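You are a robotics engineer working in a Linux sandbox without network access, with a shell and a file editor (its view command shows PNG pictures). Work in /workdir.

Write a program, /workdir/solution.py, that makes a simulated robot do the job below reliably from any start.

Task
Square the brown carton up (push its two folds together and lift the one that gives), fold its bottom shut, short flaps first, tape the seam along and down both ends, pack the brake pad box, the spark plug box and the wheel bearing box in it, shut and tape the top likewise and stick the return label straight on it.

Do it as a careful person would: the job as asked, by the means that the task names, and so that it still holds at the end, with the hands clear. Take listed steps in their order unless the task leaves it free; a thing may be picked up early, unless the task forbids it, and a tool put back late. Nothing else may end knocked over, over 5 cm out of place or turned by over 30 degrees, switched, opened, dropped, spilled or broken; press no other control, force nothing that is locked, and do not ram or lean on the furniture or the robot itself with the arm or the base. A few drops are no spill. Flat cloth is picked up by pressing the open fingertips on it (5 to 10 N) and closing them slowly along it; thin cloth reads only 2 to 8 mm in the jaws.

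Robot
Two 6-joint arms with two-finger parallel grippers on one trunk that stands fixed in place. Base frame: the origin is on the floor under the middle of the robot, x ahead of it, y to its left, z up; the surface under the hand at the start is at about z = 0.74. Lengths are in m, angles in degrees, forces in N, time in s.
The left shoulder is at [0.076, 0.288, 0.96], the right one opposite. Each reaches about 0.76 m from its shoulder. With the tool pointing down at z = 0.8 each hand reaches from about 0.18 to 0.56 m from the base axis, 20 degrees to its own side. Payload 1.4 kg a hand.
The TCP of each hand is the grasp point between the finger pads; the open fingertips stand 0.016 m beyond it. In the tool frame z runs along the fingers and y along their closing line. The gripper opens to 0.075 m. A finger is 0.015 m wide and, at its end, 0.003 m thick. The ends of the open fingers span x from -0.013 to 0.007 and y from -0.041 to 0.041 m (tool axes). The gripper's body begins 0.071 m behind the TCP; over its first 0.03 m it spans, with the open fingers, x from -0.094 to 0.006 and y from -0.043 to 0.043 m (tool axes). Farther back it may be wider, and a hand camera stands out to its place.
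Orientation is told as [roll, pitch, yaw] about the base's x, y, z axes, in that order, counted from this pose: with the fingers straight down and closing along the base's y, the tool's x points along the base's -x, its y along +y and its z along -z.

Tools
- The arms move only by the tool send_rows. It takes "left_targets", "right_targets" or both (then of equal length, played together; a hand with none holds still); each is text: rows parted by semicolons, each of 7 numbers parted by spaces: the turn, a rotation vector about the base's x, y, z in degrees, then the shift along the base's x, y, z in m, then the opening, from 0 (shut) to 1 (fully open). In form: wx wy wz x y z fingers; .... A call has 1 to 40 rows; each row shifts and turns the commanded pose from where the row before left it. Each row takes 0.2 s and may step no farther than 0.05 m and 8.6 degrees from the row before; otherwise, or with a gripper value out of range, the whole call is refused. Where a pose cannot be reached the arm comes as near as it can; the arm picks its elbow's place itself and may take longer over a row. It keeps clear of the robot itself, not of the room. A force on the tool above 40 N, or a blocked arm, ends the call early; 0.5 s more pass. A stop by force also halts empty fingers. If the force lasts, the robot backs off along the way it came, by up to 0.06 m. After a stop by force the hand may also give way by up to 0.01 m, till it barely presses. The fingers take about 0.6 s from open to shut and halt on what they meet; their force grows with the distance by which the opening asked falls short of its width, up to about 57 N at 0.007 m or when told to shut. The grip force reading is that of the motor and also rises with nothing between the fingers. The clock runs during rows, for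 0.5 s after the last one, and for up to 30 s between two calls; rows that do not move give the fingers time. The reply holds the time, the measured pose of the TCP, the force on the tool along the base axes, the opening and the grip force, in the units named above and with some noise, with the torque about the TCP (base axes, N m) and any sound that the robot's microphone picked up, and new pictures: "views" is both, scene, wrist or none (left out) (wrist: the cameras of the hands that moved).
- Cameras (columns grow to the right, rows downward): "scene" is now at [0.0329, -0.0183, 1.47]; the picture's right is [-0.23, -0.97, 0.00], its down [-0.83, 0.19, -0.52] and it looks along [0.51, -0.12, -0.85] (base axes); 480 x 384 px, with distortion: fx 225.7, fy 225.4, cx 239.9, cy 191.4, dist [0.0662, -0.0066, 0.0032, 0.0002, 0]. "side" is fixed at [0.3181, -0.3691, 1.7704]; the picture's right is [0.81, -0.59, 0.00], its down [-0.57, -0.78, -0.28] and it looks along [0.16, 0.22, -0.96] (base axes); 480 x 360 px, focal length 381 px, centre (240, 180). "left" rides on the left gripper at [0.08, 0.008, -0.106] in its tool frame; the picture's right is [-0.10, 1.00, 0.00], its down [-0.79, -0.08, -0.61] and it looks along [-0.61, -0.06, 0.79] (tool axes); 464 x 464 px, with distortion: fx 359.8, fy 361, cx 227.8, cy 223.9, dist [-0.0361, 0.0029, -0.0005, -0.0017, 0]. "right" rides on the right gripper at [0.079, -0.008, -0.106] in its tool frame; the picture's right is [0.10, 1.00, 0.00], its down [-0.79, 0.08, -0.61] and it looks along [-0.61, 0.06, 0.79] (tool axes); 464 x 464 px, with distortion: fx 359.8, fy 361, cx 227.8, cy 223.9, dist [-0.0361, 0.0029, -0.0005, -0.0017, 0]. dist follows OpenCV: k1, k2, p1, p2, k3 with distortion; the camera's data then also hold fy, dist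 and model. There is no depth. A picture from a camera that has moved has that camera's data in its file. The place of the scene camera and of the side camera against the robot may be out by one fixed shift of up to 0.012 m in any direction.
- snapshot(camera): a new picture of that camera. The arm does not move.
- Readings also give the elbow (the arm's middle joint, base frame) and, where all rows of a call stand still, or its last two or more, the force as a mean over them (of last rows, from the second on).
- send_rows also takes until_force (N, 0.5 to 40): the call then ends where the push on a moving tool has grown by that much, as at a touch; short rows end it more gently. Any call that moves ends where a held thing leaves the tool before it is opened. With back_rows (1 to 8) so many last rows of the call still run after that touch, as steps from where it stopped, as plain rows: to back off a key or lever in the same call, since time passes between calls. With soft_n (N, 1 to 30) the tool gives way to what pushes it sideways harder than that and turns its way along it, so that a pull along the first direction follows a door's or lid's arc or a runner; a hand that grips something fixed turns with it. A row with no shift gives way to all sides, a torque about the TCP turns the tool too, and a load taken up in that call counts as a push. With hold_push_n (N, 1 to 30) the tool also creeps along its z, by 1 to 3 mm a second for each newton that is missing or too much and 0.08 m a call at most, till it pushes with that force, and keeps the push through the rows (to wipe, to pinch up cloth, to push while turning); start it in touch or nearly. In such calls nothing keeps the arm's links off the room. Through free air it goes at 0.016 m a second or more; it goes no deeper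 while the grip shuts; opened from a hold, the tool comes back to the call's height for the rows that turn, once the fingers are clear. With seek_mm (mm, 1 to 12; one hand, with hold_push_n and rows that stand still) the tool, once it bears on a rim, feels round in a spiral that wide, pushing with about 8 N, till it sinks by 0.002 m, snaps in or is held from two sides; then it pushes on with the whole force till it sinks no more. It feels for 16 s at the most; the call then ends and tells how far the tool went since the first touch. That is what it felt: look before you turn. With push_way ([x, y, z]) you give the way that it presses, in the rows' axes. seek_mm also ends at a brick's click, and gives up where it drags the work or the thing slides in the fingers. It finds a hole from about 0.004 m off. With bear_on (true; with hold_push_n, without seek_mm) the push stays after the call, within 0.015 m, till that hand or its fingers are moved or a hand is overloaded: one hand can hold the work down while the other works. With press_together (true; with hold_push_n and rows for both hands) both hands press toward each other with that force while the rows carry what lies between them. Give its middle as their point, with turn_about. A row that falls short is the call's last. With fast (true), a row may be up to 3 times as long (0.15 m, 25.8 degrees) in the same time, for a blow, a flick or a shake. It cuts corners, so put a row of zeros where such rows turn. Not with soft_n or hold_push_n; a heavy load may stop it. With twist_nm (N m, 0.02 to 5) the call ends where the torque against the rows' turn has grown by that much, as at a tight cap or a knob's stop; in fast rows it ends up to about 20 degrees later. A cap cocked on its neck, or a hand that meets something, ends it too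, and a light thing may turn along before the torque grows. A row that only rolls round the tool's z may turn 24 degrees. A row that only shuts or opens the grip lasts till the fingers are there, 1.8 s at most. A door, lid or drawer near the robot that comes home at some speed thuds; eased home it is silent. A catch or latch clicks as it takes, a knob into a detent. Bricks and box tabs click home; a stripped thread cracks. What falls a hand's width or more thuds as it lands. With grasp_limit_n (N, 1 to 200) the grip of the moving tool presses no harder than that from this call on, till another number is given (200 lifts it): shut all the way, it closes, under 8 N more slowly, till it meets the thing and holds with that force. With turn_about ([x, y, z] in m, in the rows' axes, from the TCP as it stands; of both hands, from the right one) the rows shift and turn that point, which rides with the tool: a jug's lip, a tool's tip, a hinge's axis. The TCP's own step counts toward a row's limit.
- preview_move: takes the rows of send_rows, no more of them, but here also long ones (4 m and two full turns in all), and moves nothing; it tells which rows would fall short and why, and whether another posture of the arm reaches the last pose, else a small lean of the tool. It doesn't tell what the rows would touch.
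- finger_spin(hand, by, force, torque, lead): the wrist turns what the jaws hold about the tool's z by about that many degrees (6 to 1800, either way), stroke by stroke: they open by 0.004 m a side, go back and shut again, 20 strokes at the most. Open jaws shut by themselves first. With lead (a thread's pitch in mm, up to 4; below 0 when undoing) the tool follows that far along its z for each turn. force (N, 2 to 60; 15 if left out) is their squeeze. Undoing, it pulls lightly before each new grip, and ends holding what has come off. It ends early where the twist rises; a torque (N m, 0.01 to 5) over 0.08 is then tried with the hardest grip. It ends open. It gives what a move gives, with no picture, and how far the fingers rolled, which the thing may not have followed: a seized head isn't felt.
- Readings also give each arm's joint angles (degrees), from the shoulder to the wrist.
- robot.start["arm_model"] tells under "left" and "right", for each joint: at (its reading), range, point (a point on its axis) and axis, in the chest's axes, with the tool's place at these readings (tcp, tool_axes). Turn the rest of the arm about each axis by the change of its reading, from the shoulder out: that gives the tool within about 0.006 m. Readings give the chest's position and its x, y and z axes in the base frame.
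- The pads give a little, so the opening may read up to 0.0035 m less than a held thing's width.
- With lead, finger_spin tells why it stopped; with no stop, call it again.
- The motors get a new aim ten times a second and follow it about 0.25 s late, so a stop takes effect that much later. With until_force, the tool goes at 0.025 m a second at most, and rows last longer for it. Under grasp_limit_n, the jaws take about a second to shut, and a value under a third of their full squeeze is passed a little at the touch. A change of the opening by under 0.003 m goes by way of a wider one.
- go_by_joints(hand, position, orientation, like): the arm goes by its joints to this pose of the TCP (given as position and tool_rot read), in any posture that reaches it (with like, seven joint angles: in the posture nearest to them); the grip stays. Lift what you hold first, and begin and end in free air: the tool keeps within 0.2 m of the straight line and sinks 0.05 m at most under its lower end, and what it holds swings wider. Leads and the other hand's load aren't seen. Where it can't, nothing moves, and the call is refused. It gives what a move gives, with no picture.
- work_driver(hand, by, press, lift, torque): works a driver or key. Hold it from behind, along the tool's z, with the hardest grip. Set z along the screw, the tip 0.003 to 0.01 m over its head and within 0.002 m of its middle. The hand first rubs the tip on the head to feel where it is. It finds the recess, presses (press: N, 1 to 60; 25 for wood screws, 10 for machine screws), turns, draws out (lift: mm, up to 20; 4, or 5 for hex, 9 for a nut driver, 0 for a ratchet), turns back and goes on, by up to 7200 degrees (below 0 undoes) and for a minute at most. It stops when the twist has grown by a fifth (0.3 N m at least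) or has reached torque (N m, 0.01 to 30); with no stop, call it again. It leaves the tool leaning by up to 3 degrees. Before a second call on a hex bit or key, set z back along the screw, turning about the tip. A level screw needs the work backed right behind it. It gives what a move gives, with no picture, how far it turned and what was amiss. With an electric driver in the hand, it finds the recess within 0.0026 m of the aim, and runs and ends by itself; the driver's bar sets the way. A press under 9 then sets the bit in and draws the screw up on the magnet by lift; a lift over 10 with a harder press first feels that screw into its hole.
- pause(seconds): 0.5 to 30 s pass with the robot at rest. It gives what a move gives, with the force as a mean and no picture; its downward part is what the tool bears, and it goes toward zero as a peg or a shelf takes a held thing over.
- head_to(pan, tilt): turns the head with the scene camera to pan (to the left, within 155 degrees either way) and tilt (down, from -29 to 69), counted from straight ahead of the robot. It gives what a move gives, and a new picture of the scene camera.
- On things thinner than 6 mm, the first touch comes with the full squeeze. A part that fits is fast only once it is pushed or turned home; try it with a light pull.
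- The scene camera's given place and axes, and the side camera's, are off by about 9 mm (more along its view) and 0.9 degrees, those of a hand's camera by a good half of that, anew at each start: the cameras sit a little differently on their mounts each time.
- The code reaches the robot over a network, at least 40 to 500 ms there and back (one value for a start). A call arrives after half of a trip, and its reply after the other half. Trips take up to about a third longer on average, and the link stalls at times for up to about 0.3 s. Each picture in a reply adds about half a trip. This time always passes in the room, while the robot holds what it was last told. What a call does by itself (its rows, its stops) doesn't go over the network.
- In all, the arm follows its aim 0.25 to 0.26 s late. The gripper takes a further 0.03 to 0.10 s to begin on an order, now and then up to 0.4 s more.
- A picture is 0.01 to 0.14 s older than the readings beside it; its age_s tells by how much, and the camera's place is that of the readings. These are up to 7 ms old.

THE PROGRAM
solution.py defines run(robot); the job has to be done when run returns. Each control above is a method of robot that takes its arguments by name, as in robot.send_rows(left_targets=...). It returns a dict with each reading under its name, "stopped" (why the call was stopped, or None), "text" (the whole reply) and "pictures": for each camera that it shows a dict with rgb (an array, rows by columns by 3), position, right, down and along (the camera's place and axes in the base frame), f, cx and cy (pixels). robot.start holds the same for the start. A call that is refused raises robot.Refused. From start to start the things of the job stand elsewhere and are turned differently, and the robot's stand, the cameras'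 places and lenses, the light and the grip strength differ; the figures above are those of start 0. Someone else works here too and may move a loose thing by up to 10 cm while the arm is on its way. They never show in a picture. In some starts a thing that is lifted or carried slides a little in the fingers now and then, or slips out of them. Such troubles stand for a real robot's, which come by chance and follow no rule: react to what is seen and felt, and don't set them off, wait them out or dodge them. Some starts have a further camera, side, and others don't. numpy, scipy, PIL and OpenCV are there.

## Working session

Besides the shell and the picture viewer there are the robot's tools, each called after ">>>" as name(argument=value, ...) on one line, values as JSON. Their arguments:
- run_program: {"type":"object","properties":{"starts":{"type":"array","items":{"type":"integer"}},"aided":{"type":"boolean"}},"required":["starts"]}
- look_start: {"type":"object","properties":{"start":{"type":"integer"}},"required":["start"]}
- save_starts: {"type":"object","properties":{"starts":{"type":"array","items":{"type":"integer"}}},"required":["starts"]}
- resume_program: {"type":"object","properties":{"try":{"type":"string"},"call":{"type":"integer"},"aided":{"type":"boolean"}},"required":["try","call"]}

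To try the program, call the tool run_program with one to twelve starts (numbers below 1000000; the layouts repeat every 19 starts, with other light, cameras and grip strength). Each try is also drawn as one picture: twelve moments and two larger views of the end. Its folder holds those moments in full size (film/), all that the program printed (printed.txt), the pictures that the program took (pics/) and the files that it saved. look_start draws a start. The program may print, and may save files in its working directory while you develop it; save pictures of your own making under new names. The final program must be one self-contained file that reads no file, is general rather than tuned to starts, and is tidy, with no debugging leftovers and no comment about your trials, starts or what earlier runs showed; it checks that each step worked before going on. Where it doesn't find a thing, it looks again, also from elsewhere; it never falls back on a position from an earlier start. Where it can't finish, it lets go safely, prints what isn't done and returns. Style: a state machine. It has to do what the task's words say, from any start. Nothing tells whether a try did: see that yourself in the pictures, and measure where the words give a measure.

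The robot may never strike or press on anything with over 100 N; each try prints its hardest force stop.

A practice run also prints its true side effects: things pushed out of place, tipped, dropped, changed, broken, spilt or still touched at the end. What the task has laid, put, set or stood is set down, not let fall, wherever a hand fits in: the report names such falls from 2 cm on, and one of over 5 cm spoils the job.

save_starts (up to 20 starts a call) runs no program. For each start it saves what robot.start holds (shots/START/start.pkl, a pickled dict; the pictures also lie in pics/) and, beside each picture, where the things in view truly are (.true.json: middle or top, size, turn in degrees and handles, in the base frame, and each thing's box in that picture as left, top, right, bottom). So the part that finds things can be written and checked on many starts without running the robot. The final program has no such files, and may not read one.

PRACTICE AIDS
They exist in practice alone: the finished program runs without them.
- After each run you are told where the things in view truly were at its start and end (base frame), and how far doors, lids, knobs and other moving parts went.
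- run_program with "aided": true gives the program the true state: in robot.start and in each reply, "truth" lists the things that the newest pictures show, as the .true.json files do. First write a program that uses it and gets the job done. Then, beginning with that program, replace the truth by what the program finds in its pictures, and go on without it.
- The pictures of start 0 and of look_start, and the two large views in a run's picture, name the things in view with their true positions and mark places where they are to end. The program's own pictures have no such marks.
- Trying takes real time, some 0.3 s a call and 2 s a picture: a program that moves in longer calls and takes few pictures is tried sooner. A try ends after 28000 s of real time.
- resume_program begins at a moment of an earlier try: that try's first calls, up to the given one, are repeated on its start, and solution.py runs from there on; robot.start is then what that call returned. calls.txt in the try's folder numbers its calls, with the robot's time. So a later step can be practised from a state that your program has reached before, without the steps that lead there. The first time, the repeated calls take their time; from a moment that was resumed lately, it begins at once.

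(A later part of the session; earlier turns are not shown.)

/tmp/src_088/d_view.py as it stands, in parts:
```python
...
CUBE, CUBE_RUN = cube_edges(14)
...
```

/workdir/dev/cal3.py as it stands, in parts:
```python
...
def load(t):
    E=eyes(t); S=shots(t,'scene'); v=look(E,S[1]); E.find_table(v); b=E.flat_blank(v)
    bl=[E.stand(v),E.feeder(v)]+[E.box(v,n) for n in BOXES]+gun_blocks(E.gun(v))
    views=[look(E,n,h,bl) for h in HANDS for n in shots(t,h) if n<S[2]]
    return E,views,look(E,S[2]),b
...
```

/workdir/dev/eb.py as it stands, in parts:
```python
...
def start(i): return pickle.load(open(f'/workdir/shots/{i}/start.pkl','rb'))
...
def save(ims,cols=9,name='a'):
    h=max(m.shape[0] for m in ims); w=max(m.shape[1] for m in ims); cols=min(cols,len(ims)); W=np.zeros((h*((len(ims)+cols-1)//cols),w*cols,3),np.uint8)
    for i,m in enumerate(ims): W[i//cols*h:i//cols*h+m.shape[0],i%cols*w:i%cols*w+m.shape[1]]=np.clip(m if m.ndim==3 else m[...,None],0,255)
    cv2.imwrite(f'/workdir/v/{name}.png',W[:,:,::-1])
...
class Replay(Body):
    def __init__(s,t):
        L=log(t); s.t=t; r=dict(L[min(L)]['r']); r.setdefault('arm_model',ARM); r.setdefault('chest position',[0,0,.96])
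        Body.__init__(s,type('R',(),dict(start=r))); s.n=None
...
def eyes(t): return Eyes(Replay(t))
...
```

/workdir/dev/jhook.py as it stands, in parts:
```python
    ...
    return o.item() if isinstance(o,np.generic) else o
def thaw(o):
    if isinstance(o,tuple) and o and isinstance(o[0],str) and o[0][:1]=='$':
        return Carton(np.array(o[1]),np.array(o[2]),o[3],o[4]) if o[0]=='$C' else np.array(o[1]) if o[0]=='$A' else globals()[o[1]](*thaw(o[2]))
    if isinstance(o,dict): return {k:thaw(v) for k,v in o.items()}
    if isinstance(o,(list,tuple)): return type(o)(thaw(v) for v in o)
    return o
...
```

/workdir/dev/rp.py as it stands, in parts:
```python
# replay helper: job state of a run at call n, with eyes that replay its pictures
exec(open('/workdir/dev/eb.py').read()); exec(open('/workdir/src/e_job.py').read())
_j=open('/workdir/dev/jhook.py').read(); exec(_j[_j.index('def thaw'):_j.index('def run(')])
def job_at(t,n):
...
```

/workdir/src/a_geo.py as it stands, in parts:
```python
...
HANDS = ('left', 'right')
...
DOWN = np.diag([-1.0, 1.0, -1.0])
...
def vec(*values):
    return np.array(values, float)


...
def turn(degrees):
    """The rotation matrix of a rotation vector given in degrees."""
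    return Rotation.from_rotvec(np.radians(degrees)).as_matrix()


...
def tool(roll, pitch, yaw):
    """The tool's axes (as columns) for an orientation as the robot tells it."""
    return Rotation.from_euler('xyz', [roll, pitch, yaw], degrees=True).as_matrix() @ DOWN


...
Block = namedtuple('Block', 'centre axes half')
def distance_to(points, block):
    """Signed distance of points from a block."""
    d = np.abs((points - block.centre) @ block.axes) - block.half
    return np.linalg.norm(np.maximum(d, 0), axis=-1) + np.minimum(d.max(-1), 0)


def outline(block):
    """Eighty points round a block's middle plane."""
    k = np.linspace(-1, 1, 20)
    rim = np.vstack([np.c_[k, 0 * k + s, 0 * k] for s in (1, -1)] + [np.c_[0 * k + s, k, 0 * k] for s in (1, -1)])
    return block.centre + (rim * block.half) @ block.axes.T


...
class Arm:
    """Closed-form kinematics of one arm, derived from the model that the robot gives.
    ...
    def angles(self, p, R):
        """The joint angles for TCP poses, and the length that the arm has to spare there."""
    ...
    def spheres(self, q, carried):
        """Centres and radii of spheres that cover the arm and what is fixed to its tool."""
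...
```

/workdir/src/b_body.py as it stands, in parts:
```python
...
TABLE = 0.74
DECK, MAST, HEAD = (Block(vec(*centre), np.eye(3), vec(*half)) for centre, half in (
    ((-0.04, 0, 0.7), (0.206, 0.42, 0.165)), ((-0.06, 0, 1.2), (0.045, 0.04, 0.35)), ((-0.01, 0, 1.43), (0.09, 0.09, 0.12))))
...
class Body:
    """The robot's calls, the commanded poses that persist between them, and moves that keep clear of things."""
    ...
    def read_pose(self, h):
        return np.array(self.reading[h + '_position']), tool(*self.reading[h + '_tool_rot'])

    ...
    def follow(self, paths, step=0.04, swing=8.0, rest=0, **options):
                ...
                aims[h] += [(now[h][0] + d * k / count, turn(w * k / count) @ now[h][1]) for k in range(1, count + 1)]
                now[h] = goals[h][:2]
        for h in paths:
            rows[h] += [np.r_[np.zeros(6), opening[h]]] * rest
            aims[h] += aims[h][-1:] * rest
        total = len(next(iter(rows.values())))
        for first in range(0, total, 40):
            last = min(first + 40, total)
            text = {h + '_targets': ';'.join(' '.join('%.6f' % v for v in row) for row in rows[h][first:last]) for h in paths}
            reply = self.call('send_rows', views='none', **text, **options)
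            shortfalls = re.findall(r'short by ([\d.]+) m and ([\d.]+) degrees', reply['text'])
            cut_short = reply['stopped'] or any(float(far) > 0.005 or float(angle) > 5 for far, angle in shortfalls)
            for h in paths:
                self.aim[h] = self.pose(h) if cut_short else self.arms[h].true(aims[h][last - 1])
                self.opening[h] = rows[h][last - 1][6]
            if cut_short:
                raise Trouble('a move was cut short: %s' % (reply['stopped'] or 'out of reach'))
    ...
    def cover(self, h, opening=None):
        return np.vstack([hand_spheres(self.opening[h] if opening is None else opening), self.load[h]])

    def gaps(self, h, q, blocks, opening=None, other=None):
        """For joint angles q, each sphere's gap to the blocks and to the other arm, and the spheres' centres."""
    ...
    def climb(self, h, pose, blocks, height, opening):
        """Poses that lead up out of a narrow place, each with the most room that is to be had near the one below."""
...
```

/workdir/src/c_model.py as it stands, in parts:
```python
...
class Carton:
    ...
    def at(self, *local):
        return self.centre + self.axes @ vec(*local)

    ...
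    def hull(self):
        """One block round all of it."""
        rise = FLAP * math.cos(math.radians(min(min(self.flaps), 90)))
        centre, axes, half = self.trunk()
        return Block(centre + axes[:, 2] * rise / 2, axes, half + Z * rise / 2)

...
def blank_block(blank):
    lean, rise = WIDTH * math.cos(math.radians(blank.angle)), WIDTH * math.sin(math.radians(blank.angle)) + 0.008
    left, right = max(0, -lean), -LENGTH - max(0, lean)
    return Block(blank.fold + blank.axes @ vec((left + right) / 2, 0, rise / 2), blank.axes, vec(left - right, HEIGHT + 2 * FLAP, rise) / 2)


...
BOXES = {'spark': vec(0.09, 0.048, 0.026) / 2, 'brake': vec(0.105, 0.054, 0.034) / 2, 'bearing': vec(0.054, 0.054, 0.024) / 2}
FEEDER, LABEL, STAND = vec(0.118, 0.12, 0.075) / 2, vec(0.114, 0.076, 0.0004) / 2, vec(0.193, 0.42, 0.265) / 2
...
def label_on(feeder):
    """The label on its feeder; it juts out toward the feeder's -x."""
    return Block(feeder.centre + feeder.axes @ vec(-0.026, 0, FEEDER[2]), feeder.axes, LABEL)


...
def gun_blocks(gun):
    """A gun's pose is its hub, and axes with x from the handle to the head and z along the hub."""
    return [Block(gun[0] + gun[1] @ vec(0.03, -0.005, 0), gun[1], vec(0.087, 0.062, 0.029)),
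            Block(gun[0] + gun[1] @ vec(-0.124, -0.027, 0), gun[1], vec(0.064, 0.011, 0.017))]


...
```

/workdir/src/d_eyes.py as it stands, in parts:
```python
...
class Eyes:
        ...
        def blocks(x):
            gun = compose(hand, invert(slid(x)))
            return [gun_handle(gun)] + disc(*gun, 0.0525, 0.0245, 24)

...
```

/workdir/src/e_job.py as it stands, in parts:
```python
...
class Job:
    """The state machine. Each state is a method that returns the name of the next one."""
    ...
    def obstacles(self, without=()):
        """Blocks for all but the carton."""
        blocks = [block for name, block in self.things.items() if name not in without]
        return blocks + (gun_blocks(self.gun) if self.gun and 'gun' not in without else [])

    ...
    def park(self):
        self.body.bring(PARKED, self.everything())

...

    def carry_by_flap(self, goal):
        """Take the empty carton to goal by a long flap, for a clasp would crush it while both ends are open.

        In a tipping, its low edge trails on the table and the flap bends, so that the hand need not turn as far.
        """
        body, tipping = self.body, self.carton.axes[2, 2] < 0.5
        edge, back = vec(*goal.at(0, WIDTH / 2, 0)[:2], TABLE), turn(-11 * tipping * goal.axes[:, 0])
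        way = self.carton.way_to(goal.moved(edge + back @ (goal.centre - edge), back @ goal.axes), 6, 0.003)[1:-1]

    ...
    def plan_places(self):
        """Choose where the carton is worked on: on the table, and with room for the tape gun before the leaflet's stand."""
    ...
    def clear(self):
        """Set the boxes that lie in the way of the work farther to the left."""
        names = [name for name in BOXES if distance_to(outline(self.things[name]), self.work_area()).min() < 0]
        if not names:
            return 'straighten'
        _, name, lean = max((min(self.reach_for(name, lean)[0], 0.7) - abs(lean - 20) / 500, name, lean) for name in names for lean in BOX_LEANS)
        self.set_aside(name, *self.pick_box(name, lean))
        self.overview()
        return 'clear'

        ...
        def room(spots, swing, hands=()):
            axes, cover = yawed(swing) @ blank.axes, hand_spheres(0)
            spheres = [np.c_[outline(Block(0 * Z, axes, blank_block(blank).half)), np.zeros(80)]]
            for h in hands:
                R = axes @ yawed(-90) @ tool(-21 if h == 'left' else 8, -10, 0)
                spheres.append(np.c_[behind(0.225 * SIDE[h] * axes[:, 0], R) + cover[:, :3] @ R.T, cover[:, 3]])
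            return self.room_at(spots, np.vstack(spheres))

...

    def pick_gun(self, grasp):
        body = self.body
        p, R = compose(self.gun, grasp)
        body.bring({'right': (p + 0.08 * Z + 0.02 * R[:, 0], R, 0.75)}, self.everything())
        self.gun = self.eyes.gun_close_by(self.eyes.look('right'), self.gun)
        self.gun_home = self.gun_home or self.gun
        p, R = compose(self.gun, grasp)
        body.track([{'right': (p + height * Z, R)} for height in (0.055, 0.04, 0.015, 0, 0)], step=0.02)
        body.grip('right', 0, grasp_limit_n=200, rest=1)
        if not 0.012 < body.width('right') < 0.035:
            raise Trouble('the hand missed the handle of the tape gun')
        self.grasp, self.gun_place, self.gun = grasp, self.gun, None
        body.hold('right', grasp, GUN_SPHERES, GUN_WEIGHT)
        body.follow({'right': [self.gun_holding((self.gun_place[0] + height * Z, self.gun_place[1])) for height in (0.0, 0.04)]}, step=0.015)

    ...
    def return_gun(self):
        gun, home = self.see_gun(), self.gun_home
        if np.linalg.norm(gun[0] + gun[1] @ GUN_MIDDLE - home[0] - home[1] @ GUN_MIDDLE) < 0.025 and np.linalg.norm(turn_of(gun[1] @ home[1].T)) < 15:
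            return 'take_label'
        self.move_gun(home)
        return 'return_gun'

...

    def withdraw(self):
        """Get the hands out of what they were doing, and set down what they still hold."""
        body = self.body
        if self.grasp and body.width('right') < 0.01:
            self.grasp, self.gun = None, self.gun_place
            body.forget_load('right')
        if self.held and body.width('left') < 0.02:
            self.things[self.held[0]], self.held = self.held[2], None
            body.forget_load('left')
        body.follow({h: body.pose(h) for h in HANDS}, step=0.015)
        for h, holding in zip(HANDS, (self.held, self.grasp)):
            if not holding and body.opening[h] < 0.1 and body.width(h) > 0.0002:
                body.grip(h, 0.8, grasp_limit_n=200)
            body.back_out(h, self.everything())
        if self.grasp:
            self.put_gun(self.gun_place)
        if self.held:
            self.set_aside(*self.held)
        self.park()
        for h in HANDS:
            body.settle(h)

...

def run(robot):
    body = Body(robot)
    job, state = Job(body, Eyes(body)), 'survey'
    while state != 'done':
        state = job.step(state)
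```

View /workdir/v/a.png

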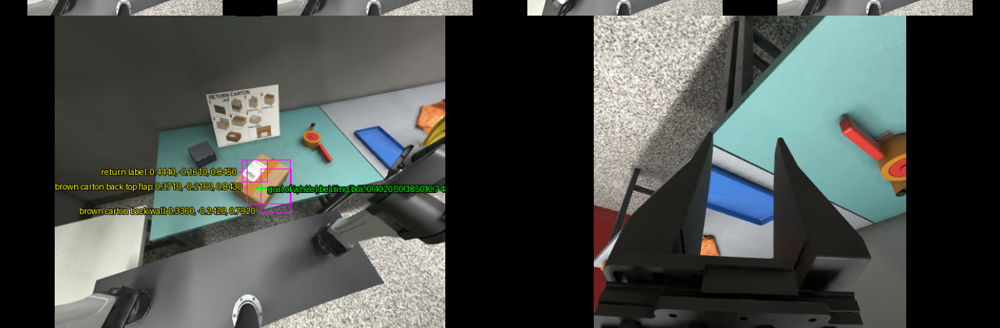

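```bash
cd /workdir
cat > dev/getlay.py <<'E'
import glob,pickle
D={}
for d in sorted(glob.glob('/workdir/runs/*')):
    try: M=pickle.load(open(d+'/marks.pkl','rb'))
    except Exception: continue
    if int(d.split('/')[-1][:3])>=93 and M[0]['state']=='survey':
        m=[m for m in M if m['state']=='clear']
        if m: D[int(d.split('start')[1].split('_')[0])%19]=m[0]
if 14 not in D:
    D[14]=[m for m in pickle.load(open(glob.glob('/workdir/runs/085*/marks.pkl')[0],'rb')) if m['job']['blank']][0]
pickle.dump(D,open('/workdir/dev/lay3.pkl','wb')); print(sorted(D))
E
python3 dev/getlay.py
cat > dev/dry3.py <<'E'
# dry3.py LAYOUT [stop states]: the whole job with perfect arms and eyes that see what is believed
import sys,time,pickle,traceback
exec(open('/workdir/dev/eb.py').read()); exec(''.join(l for l in open('/workdir/src/e_job.py') if '# DEV' not in l or 'V' in sys.argv))
_j=open('/workdir/dev/jhook.py').read(); exec(_j[_j.index('def thaw'):_j.index('def run(')])
Arm.STIFFNESS=Arm.STIFFNESS*1e6; np.set_printoptions(precision=3,suppress=True,linewidth=170)
def R2rpy(R): return Rotation.from_matrix(R@DOWN).as_euler('xyz',degrees=True)
class Fake:
    class Refused(Exception): pass
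    def __init__(s):
        s.start=dict(start(0)); s.r=dict(s.start); s.k={h:Arm(s.start['arm_model'][h],vec(0,0,.96)) for h in HANDS}; s.c={h:(np.array(s.r[h+'_position']),tool(*s.r[h+'_tool_rot'])) for h in HANDS}; s.notes={}; s.rows=0
    def out(s):
        for h in HANDS: s.r[h+'_position']=list(s.c[h][0]); s.r[h+'_tool_rot']=list(R2rpy(s.c[h][1]))
        s.r.update(pictures={},stopped=None,text='heard: rip snap'); return dict(s.r)
    def note(s,k,v): s.notes[k]=min(v,s.notes.get(k,9))
    def send_rows(s,**k):
        for h in HANDS:
            if h+'_targets' not in k: continue
            P=[]
            for row in k[h+'_targets'].split(';'):
                x=np.array(row.split(),float); s.c[h]=(s.c[h][0]+x[3:6],turn(x[:3])@s.c[h][1]); P.append(s.c[h]); s.rows+=1
            p,R=(np.array([a[i] for a in P]) for i in (0,1)); m=s.k[h].room(p,R).min()
            if m<2: s.note(h+' limit',round(float(m),1))
            cs,rs=s.k[h].spheres(s.k[h].angles(p,R)[0],J.body.cover(h,x[6])); at=sys._getframe(); names=[]
            while at: names.append(at.f_code.co_name); at=at.f_back
            T={**{n:[b] for n,b in J.things.items() if not('pick_box' in names and n in BOXES and np.linalg.norm(b.centre-p[-1])<.1) and not('take_label' in names and n=='feeder')},'gun':gun_blocks(J.gun) if J.gun and not {'pick_gun','put_gun'}&set(names) else [],'deck':[DECK,MAST,HEAD]}
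            for n,bl in T.items():
                for b in bl:
                    g=(distance_to(cs,b)-rs)[:,:-2].min()
                    if g<0.002: s.note(h+' '+n,round(float(g),3))
        return s.out()
    def go_by_joints(s,**k): return s.out()
class V:
    screens=[]
class FE(Eyes):
    def look(s,*a,**k): v=V(); v.screens=[]; return v
    def has_left(s,*a): return False
    def blank(s,v,g): return g
    def carton(s,v,g,*a): return g,1.0
    def gun(s,v): return J.gun
    def box_close_by(s,v,n,b): return b
    def gun_close_by(s,v,g): return g
    def label_close_by(s,v,f): return label_on(f)
    def gun_in_hand(s,v,g): return g
    def taped(s,*a): return 1.0
    def label_on_carton(s,v,c,l): return Block(c.centre,c.axes,LABEL)
def width(s,h):
    f=sys._getframe(1); n=f.f_code.co_name
    return {'pick_gun':0.022,'carry_by_flap':0.004,'take_label':0.0003}.get(n) or (2*f.f_locals['box'].half[1] if n=='pick_box' else 0.022 if n=='withdraw' else s.opening[h]*0.075)
Body.width=width; Body.force=lambda s,h:np.zeros(3)
def setup(L):
    global J,F
    m=pickle.load(open('/workdir/dev/lay3.pkl','rb'))[L]; F=Fake(); b=Body(F); J=Job(b,FE(b)); J.__dict__.update(thaw(m['job'])); J.eyes.table=np.float32(m['table']); J.plan_places(); J.park(); F.notes={}
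    return J
def go(L,state='clear',stop=()):
    out=[]; t0=time.time()
    while state not in stop and state!='done':
        J.visits[state]+=1
        if J.visits[state]>12: out.append('LOOP '+state); break
        try: new=getattr(J,state)()
        except Trouble as e: out.append('TROUBLE %s %s %s'%(state,e,[f.name for f in traceback.extract_tb(e.__traceback__)[1:4]])); break
        own=[J.carton.hull()] if J.carton else [blank_block(J.blank)]
        g=min(distance_to(outline(o._replace(centre=o.centre*(1,1,0)+Z*(TABLE+.01)) if abs(o.axes[2,2])>.5 else Block(o.centre*(1,1,0)+Z*(TABLE+.01),o.axes[:,[0,2,1]],o.half[[0,2,1]])),b).min() for o in own for b in J.obstacles())
        if g<0.008 and state!='clear': F.note('carton',round(float(g),3))
        if F.notes: out.append('%s %s'%(state,F.notes)); F.notes={}
        state=new
    print(L,'wx %.2f'%J.work_x,state,'%.0fs'%(time.time()-t0),'rows',F.rows,{k:v for k,v in J.visits.items() if k in('clear','straighten')},*out,sep=' | ',flush=True)
if sys.argv[0].endswith('dry3.py'):
    for L in sys.argv[1].split(','): setup(int(L)); go(int(L),stop=sys.argv[2:])
E
(OMP_NUM_THREADS=1 python3 dev/dry3.py 0,1,2,3,5,7 > /tmp/d1.txt 2>&1 &  OMP_NUM_THREADS=1 python3 dev/dry3.py 10,11,12,13,16 > /tmp/d2.txt 2>&1; wait); cat /tmp/d1.txt /tmp/d2.txt | cut -c1-420
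```

```text
[0, 1, 2, 3, 5, 7, 10, 11, 12, 13, 14, 16]
0 | wx 0.39 | stand_up | 5s | rows | 554 | {'clear': 3, 'straighten': 2} | TROUBLE stand_up no free way for the left hand ['stand_up', 'carry_by_flap', 'approach']
The label lies 0 degrees off the seam.
1 | wx 0.39 | done | 34s | rows | 3524 | {'clear': 2, 'straighten': 2}
2 | wx 0.39 | stand_up | 6s | rows | 366 | {'clear': 2, 'straighten': 1} | TROUBLE stand_up no free way for the left hand ['stand_up', 'carry_by_flap', 'approach']
3 | wx 0.39 | stand_up | 4s | rows | 468 | {'clear': 2, 'straighten': 2} | TROUBLE stand_up no free way for the left hand ['stand_up', 'carry_by_flap', 'approach']
5 | wx 0.39 | stand_up | 5s | rows | 477 | {'clear': 2, 'straighten': 2} | clear {'left feeder': -0.012} | square {'left feeder': -0.02} | TROUBLE stand_up no free way for the left hand ['stand_up', 'carry_by_flap', 'approach']
7 | wx 0.39 | stand_up | 6s | rows | 757 | {'clear': 3, 'straighten': 4} | TROUBLE stand_up no free way for the left hand ['stand_up', 'carry_by_flap', 'approach']
The label lies 0 degrees off the seam.
10 | wx 0.39 | done | 28s | rows | 3642 | {'clear': 3, 'straighten': 2}
The label lies 0 degrees off the seam.
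11 | wx 0.39 | done | 31s | rows | 3439 | {'clear': 2, 'straighten': 2} | square {'left feeder': -0.017, 'left spark': -0.007, 'right gun': -0.007} | pack {'left deck': -0.032} | fold_short {'right gun': 0.001} | fold_long {'right gun': 0.0} | take_gun {'left deck': -0.001}
12 | wx 0.39 | stand_up | 4s | rows | 485 | {'clear': 2, 'straighten': 2} | TROUBLE stand_up no free way for the left hand ['stand_up', 'carry_by_flap', 'approach']
The label lies 0 degrees off the seam.
13 | wx 0.43 | done | 23s | rows | 3622 | {'clear': 3, 'straighten': 2} | clear {'left feeder': -0.0}
The label lies 0 degrees off the seam.
16 | wx 0.39 | done | 31s | rows | 3487 | {'clear': 1, 'straighten': 1} | square {'left deck': -0.007} | pack {'left feeder': -0.003} | take_label {'left limit': -28.1, 'left deck': -0.058}
```

```bash
cd /workdir; cat > dev/top.py <<'E'
def top(J,extra=(),title='',K=300):
    im=np.full((int(.8*K),int(1.3*K),3),255,np.uint8); P=lambda p:np.int32(np.c_[(0.5-np.atleast_2d(p)[:,1])*K,(0.85-np.atleast_2d(p)[:,0])*K])
    cv2.fillPoly(im,[P(J.eyes.table[:,0])],(200,230,230))
    def bl(b,c,t=-1):
        h=cv2.convexHull(P(b.centre+(np.sign(CUBE)*b.half)@b.axes.T)); cv2.fillPoly(im,[h],c) if t<0 else cv2.polylines(im,[h],True,c,1)
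    bl(DECK,(120,120,120))
    for n,b in J.things.items(): bl(b,{'spark':(230,200,0),'brake':(0,130,0),'bearing':(0,0,220),'feeder':(30,30,30),'stand':(170,170,170)}[n])
    for b in gun_blocks(J.gun) if J.gun else []: bl(b,(220,0,0))
    for b in J.carton.blocks() if J.carton else [blank_block(J.blank)]: bl(b,(180,120,50),1)
    for b in extra: bl(b,(255,0,255),1)
    for x in (.2,.4,.6):
        for y in (-.6,-.4,-.2,0,.2,.4): cv2.circle(im,tuple(P(vec(x,y,0))[0].tolist()),1,(0,0,0),-1)
    cv2.putText(im,title,(3,14),0,.5,(0,0,0),1); return im
E
cat > /tmp/t.py <<'E'
exec(open('/workdir/dev/dry3.py').read()); exec(open('/workdir/dev/top.py').read())
save([top(setup(L),title=str(L),K=260) for L in (5,11,16,7,2,12)],3)
E
python3 /tmp/t.py
```

```text
(no output)
```

View /workdir/v/a.png

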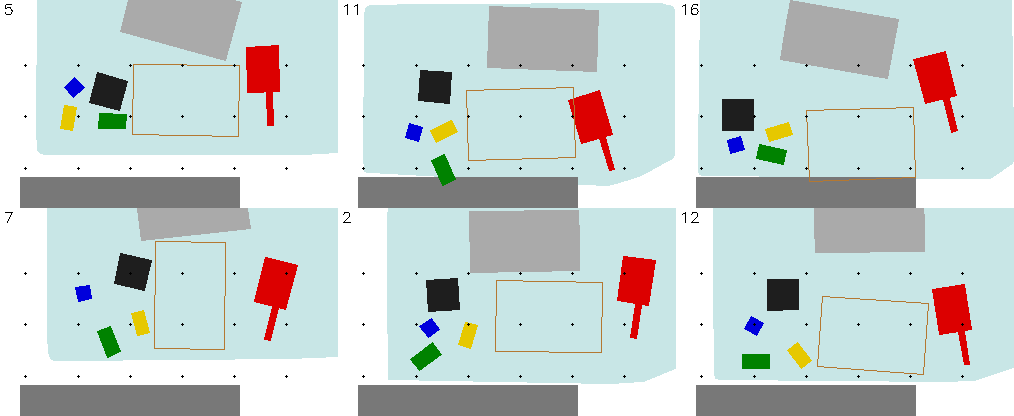

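```bash
cd /workdir; cat > /tmp/t.py <<'E'
exec(open('/workdir/dev/dry3.py').read())
_r=Body.route
def route(s,h,a,b,blocks,**k):
    try: return _r(s,h,a,b,blocks,**k)
    except NoWay:
        q=s.arms[h].angles(*b)[0]; print(b[0],b[1][:,2],np.degrees(q).round())
        for nm,bl in (('all',blocks),('fix',[])):
            g,c=s.gaps(h,q[None],bl); k=np.argsort(g[0])[:5]; print(nm,k,g[0][k],c[0][k[0]])
        W=s.climb(h,b,blocks,b[0][2]+0.12,None)
        for w in W:
            g,c=s.gaps(h,s.arms[h].angles(*w)[0][None],blocks); ok=True
            try: _r(s,h,a,w,blocks)
            except NoWay: ok=False
            print(w[0],g.min().round(3),g.argmin(),ok)
        raise SystemExit
Body.route=route
setup(int(sys.argv[1])); go(0)
E
python3 /tmp/t.py 0; python3 /tmp/t.py 12; sed -n '/^def hand_spheres/,/^class Arm/p' src/a_geo.py; sed -n '/    def spheres/,/^    def [a-z]*(/p' src/a_geo.py | head -24
```

```text
[ 0.236 -0.275  0.919] [ 0.824 -0.5   -0.268] [-88.  55.  60.   2.  54. -59.]
all [45 36 27 26 35] [-0.036 -0.022 -0.022 -0.021 -0.021] [ 0.079 -0.261  1.033]
fix [45 36 27 26 35] [-0.036 -0.022 -0.022 -0.021 -0.021] [ 0.079 -0.261  1.033]
[ 0.236 -0.275  0.919] -0.036 45 False
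[ 0.236 -0.275  0.949] -0.032 45 True
[ 0.236 -0.275  0.979] -0.039 45 True
[ 0.236 -0.275  1.009] -0.031 45 True
[ 0.236 -0.275  1.039] -0.042 45 True
[ 0.186 -0.165  0.919] [ 0.824 -0.5   -0.268] [-94.  35.  97. -10.  59. -53.]
all [25 47 48 23 19] [0.003 0.006 0.008 0.01  0.011] [ 0.119 -0.142  0.884]
fix [25 47 48 23 19] [0.003 0.006 0.008 0.01  0.011] [ 0.119 -0.142  0.884]
[ 0.186 -0.165  0.919] 0.003 25 False
[ 0.2   -0.167  0.949] 0.025 48 True
[ 0.2   -0.168  0.979] 0.026 48 True
[ 0.2   -0.168  1.009] 0.026 48 True
[ 0.2   -0.168  1.039] 0.026 48 True
def hand_spheres(opening):
    """Spheres (x, y, z, radius) that cover the gripper, in tool axes. The fingertips come first."""
    gap = 0.0375 * opening
    finger = [(-0.007, 0.001, 0.012, 0.004), (0.002, 0.001, 0.012, 0.004), (-0.017, 0.003, -0.002, 0.005),
              (0.001, 0.003, -0.002, 0.005), (-0.032, 0.005, -0.018, 0.007), (-0.016, 0.005, -0.018, 0.007),
              (0.0, 0.006, -0.018, 0.007), (-0.048, 0.008, -0.035, 0.009), (-0.025, 0.009, -0.035, 0.01),
              (-0.003, 0.011, -0.035, 0.011), (-0.072, 0.016, -0.058, 0.014), (-0.04, 0.018, -0.057, 0.016),
              (-0.007, 0.02, -0.057, 0.016)]
    spheres = [(x, s * (gap + y), z, r) for x, y, z, r in finger for s in (1, -1)]
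    spheres += [(x, y, -0.083, 0.016) for x in (-0.08, -0.044, -0.008) for y in (-0.029, 0, 0.029)]
    spheres += [(-0.044, 0, z, 0.034) for z in (-0.11, -0.14, -0.17)]
    spheres += [(x, 0, -0.117, 0.009) for x in (0.005, 0.02, 0.035, 0.05, 0.065)] + [(0.087, 0, -0.113, 0.021)]
    return np.array(spheres)


class Arm:
    def spheres(self, q, carried):
        """Centres and radii of spheres that cover the arm and what is fixed to its tool."""
        p, R, points, axes = self.chain(q)
        _, shoulder, middle, end, wrist, _ = (points[..., i, :] for i in range(6))
        top = axes[..., 4, :]
        links = [wrist + 0.04 * top, wrist + 0.07 * top, end + 0.05 * top, end]
        links += [middle + k * (end - middle) for k in (0.8, 0.6, 0.4, 0.2, 0.0)]
        links += [shoulder + k * (middle - shoulder) for k in (0.75, 0.5, 0.25, 0.0)]
        on_tool = p[..., None, :] + carried[:, :3] @ np.swapaxes(R, -1, -2)
        radii = np.r_[carried[:, 3], 0.036, 0.036, 0.032, 0.045, [0.043] * 4, 0.06, [0.045] * 3, 0.06]
        return np.concatenate([on_tool, np.stack(links, -2)], -2), radii
```

```bash
cd /workdir && wc src/*.py && cat dev/j.sh && cat src/a_geo.py
```

```text
   220   1357   9621 src/a_geo.py
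   272   1755  14550 src/b_body.py
   201   1498  10130 src/c_model.py
   360   2422  20741 src/d_eyes.py
   207   1513  11764 src/d_view.py
   859   5997  51626 src/e_job.py
  2119  14542 118432 total
#!/bin/bash
# j.sh TRY CALL [STOP states] | j.sh - START [STOP]; PY="python appended", job state = last mark <= CALL
cd /workdir; t=$1; c=$2; echo "STOP='''$3'''.split()" > /tmp/st.py
if [ $t = - ]; then a=$c; else python3 dev/st.py $t $c >> /tmp/st.py; a="$t $c"
python3 -c "
import pickle,glob;print('JOB=%r'%[m for m in pickle.load(open(glob.glob('runs/${t}*/marks.pkl')[0],'rb')) if m['n']<=$c][-1])" >> /tmp/st.py; fi
echo "STEP=[]; CAMS='side'; $PY" > /tmp/e.py
cat src/a_geo.py src/b_body.py src/c_model.py src/d_view.py src/d_eyes.py src/e_job.py dev/hook.py /tmp/st.py dev/jhook.py /tmp/e.py dev/xroute.py dev/xstep.py $EXTRA > solution.py
python3 -m pyflakes solution.py 2>/dev/null | grep -i undefined
python3 -c "compile(open('solution.py').read(),'s','exec')"
import math
import re
from collections import Counter, namedtuple
from contextlib import suppress
from functools import reduce

import cv2
import numpy as np
from scipy.optimize import least_squares
from scipy.spatial.transform import Rotation

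X, Y, Z = np.eye(3)
HANDS = ('left', 'right')
SIDE = {'left': 1, 'right': -1}
OTHER = {'left': 'right', 'right': 'left'}
DOWN = np.diag([-1.0, 1.0, -1.0])
TIP = 0.016


# ---------------------------------------------------------------- geometry

def vec(*values):
    return np.array(values, float)


def unit(v):
    return v / np.linalg.norm(v, axis=-1, keepdims=True)


def turn(degrees):
    """The rotation matrix of a rotation vector given in degrees."""
    return Rotation.from_rotvec(np.radians(degrees)).as_matrix()


def turn_of(R):
    return np.degrees(Rotation.from_matrix(R).as_rotvec())


def yawed(degrees):
    return turn(degrees * Z)


def heading(v):
    return math.degrees(math.atan2(v[1], v[0]))


def wrap(degrees, period=360.0):
    return (degrees + period / 2) % period - period / 2


def tool(roll, pitch, yaw):
    """The tool's axes (as columns) for an orientation as the robot tells it."""
    return Rotation.from_euler('xyz', [roll, pitch, yaw], degrees=True).as_matrix() @ DOWN


def behind(tip, R):
    """The TCP that puts the fingertips at tip."""
    return tip - TIP * R[..., 2]


def compose(a, b):
    return a[0] + a[1] @ b[0], a[1] @ b[1]


def invert(a):
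    return -a[1].T @ a[0], a[1].T


Block = namedtuple('Block', 'centre axes half')


def distance_to(points, block):
    """Signed distance of points from a block."""
    d = np.abs((points - block.centre) @ block.axes) - block.half
    return np.linalg.norm(np.maximum(d, 0), axis=-1) + np.minimum(d.max(-1), 0)


def outline(block):
    """Eighty points round a block's middle plane."""
    k = np.linspace(-1, 1, 20)
    rim = np.vstack([np.c_[k, 0 * k + s, 0 * k] for s in (1, -1)] + [np.c_[0 * k + s, k, 0 * k] for s in (1, -1)])
    return block.centre + (rim * block.half) @ block.axes.T


def block_spheres(half):
    return np.array([(*((half - 0.012) * (i, j, k)), 0.015) for i in (-1, 0, 1) for j in (-1, 1) for k in (-1, 1)])


# ---------------------------------------------------------------- the arms

def hand_spheres(opening):
    """Spheres (x, y, z, radius) that cover the gripper, in tool axes. The fingertips come first."""
    gap = 0.0375 * opening
    finger = [(-0.007, 0.001, 0.012, 0.004), (0.002, 0.001, 0.012, 0.004), (-0.017, 0.003, -0.002, 0.005),
              (0.001, 0.003, -0.002, 0.005), (-0.032, 0.005, -0.018, 0.007), (-0.016, 0.005, -0.018, 0.007),
              (0.0, 0.006, -0.018, 0.007), (-0.048, 0.008, -0.035, 0.009), (-0.025, 0.009, -0.035, 0.01),
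              (-0.003, 0.011, -0.035, 0.011), (-0.072, 0.016, -0.058, 0.014), (-0.04, 0.018, -0.057, 0.016),
              (-0.007, 0.02, -0.057, 0.016)]
    spheres = [(x, s * (gap + y), z, r) for x, y, z, r in finger for s in (1, -1)]
    spheres += [(x, y, -0.083, 0.016) for x in (-0.08, -0.044, -0.008) for y in (-0.029, 0, 0.029)]
    spheres += [(-0.044, 0, z, 0.034) for z in (-0.11, -0.14, -0.17)]
    spheres += [(x, 0, -0.117, 0.009) for x in (0.005, 0.02, 0.035, 0.05, 0.065)] + [(0.087, 0, -0.113, 0.021)]
    return np.array(spheres)


class Arm:
    """Closed-form kinematics of one arm, derived from the model that the robot gives.

    Angles (radians): heading, lean of the upper arm, elbow, wrist pitch, wrist swing and wrist roll.
    """
    JOINTS = [0, 1, 3, 4, 5, 6]
    STIFFNESS = vec(80, 80, 80, 12, 12, 12)
    MOST_LEAD = 0.047

    def __init__(self, model, chest):
        at, span, point, axis = (np.array(model[k], float)[self.JOINTS] for k in ('at', 'range', 'point', 'axis'))
        point, tcp, R = point + chest, np.array(model['tcp']) + chest, np.array(model['tool_axes']).T
        reach = np.linalg.lstsq(np.column_stack([R[:, 2], -axis[4]]), point[4] - point[5], rcond=None)[0][0]
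        wrist = point[5] + reach * R[:, 2]
        self.base = vec(point[0][0], point[0][1], point[1][2])
        self.offset = np.linalg.norm(point[1] - self.base)
        self.links = np.linalg.norm([point[2] - point[1], point[3] - point[2], wrist - point[3]], axis=1)
        self.wrist = R.T @ (wrist - tcp)
        q = self.angles(tcp, R)[0]
        sense = np.sign((self.chain(q)[3] * axis).sum(1))
        self.limits = np.sort(q[:, None] + sense[:, None] * np.radians(span - at[:, None]), axis=1)
        self.errors = np.zeros(6)

    def calibrate(self, errors):
        """Note by how much the joints truly stand beyond their readings."""
        self.limits, self.errors = self.limits + (errors - self.errors)[:, None], errors

    def true(self, pose):
        return self.chain(self.angles(*pose)[0] + self.errors)[:2]

    def told(self, pose):
        return self.chain(self.angles(*pose)[0] - self.errors)[:2]

    def angles(self, p, R):
        """The joint angles for TCP poses, and the length that the arm has to spare there."""
        w = p + R @ self.wrist - self.base
        yaw = np.arctan2(w[..., 1], w[..., 0])
        out = np.stack([np.cos(yaw), np.sin(yaw), 0 * yaw], -1)
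        z = R[..., 2]
        swing = np.arcsin(np.clip((z * np.cross(Z, out)).sum(-1), -1, 1))
        pitch = np.arctan2((z * out).sum(-1), -z[..., 2])
        hinge = -out * np.cos(pitch)[..., None] - Z * np.sin(pitch)[..., None]
        roll = np.arctan2((hinge * R[..., 1]).sum(-1), (hinge * R[..., 0]).sum(-1))
        a, b, c = self.links
        r = np.hypot(w[..., 0], w[..., 1]) - self.offset - c * np.sin(pitch)
        h = w[..., 2] + c * np.cos(pitch)
        far = np.hypot(r, h)
        lean = np.arctan2(r, h) - np.arccos(np.clip((a * a + far * far - b * b) / (2 * a * far), -1, 1))
        elbow = np.pi - np.arccos(np.clip((a * a + b * b - far * far) / (2 * a * b), -1, 1))
        return np.stack([yaw, lean, elbow, np.pi - pitch - lean - elbow, swing, roll], -1), a + b - far

    def room(self, p, R):
        """Degrees left to the nearest joint limit; below zero, the pose is out of reach."""
        q, spare = self.angles(p, R)
        to_limit = np.degrees(np.minimum(q - self.limits[:, 0], self.limits[:, 1] - q)).min(-1)
        return np.minimum(np.minimum(to_limit, spare * 1500), 80 - np.degrees(np.abs(q[..., 4])))

    def eased(self, p, R):
        """The nearest pose that keeps off the limits of the wrist and of the reach; it keeps the place if it can."""
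        for _ in range(8):
            q, spare = self.angles(p, R)
            within = np.clip(q, self.limits[:, 0] + 0.04, self.limits[:, 1] - 0.04)
            if spare < 0.004:
                points = self.chain(q)[2]
                p = p + (0.0045 - spare) * unit(points[1] - points[3])
            elif np.abs(q - within).max() > 0.002:
                R = self.chain(within)[1]
            else:
                break
        return self.chain(within)[:2] if spare >= 0.004 else (p, R)

    def chain(self, q):
        """TCP, tool axes, and a point and the axis of each joint."""
        yaw, lean, elbow, bend, swing, roll = (q[..., i, None] for i in range(6))
        out = np.cos(yaw) * X + np.sin(yaw) * Y
        across = np.cross(Z, out)
        pitch = np.pi - bend - lean - elbow
        shoulder = self.base + self.offset * out
        middle = shoulder + self.links[0] * (np.sin(lean) * out + np.cos(lean) * Z)
        end = middle + self.links[1] * (np.sin(lean + elbow) * out + np.cos(lean + elbow) * Z)
        link = np.sin(pitch) * out - np.cos(pitch) * Z
        wrist = end + self.links[2] * link
        z = np.cos(swing) * link + np.sin(swing) * across
        hinge = -np.cos(pitch) * out - np.sin(pitch) * Z
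        x = np.cos(roll) * hinge - np.sin(roll) * np.cross(z, hinge)
        R = np.stack([x, np.cross(z, x), z], -1)
        points = np.stack([self.base + 0 * out, shoulder, middle, end, wrist, wrist], -2)
        return wrist - R @ self.wrist, R, points, np.stack([Z + 0 * out, across, across, across, -hinge, -z], -2)

    def yielding(self, p, R, loads):
        """The commanded angles under which the soft arm rests at (p, R) while it exerts these (point, force) loads.

        Where the command would lead so far that the arm would count as blocked, only a share of the loads is exerted.
        """
        q = self.angles(p, R)[0]
        _, _, points, axes = self.chain(q)
        give = sum(np.cross(axes, at[..., None, :] - points) @ force for at, force in loads) / self.STIFFNESS
        lead = np.linalg.norm(self.chain(q + give)[0] - p, axis=-1) - 0.0036 * np.linalg.norm(sum(force for _, force in loads))
        share = self.MOST_LEAD / np.maximum(lead, self.MOST_LEAD)
        return q + give * share[..., None], share

    def pushing(self, p, R, loads):
        return self.chain(self.yielding(p, R, loads)[0])[:2]

    def spheres(self, q, carried):
        """Centres and radii of spheres that cover the arm and what is fixed to its tool."""
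        p, R, points, axes = self.chain(q)
        _, shoulder, middle, end, wrist, _ = (points[..., i, :] for i in range(6))
        top = axes[..., 4, :]
        links = [wrist + 0.04 * top, wrist + 0.07 * top, end + 0.05 * top, end]
        links += [middle + k * (end - middle) for k in (0.8, 0.6, 0.4, 0.2, 0.0)]
        links += [shoulder + k * (middle - shoulder) for k in (0.75, 0.5, 0.25, 0.0)]
        on_tool = p[..., None, :] + carried[:, :3] @ np.swapaxes(R, -1, -2)
        radii = np.r_[carried[:, 3], 0.036, 0.036, 0.032, 0.045, [0.043] * 4, 0.06, [0.045] * 3, 0.06]
        return np.concatenate([on_tool, np.stack(links, -2)], -2), radii
```

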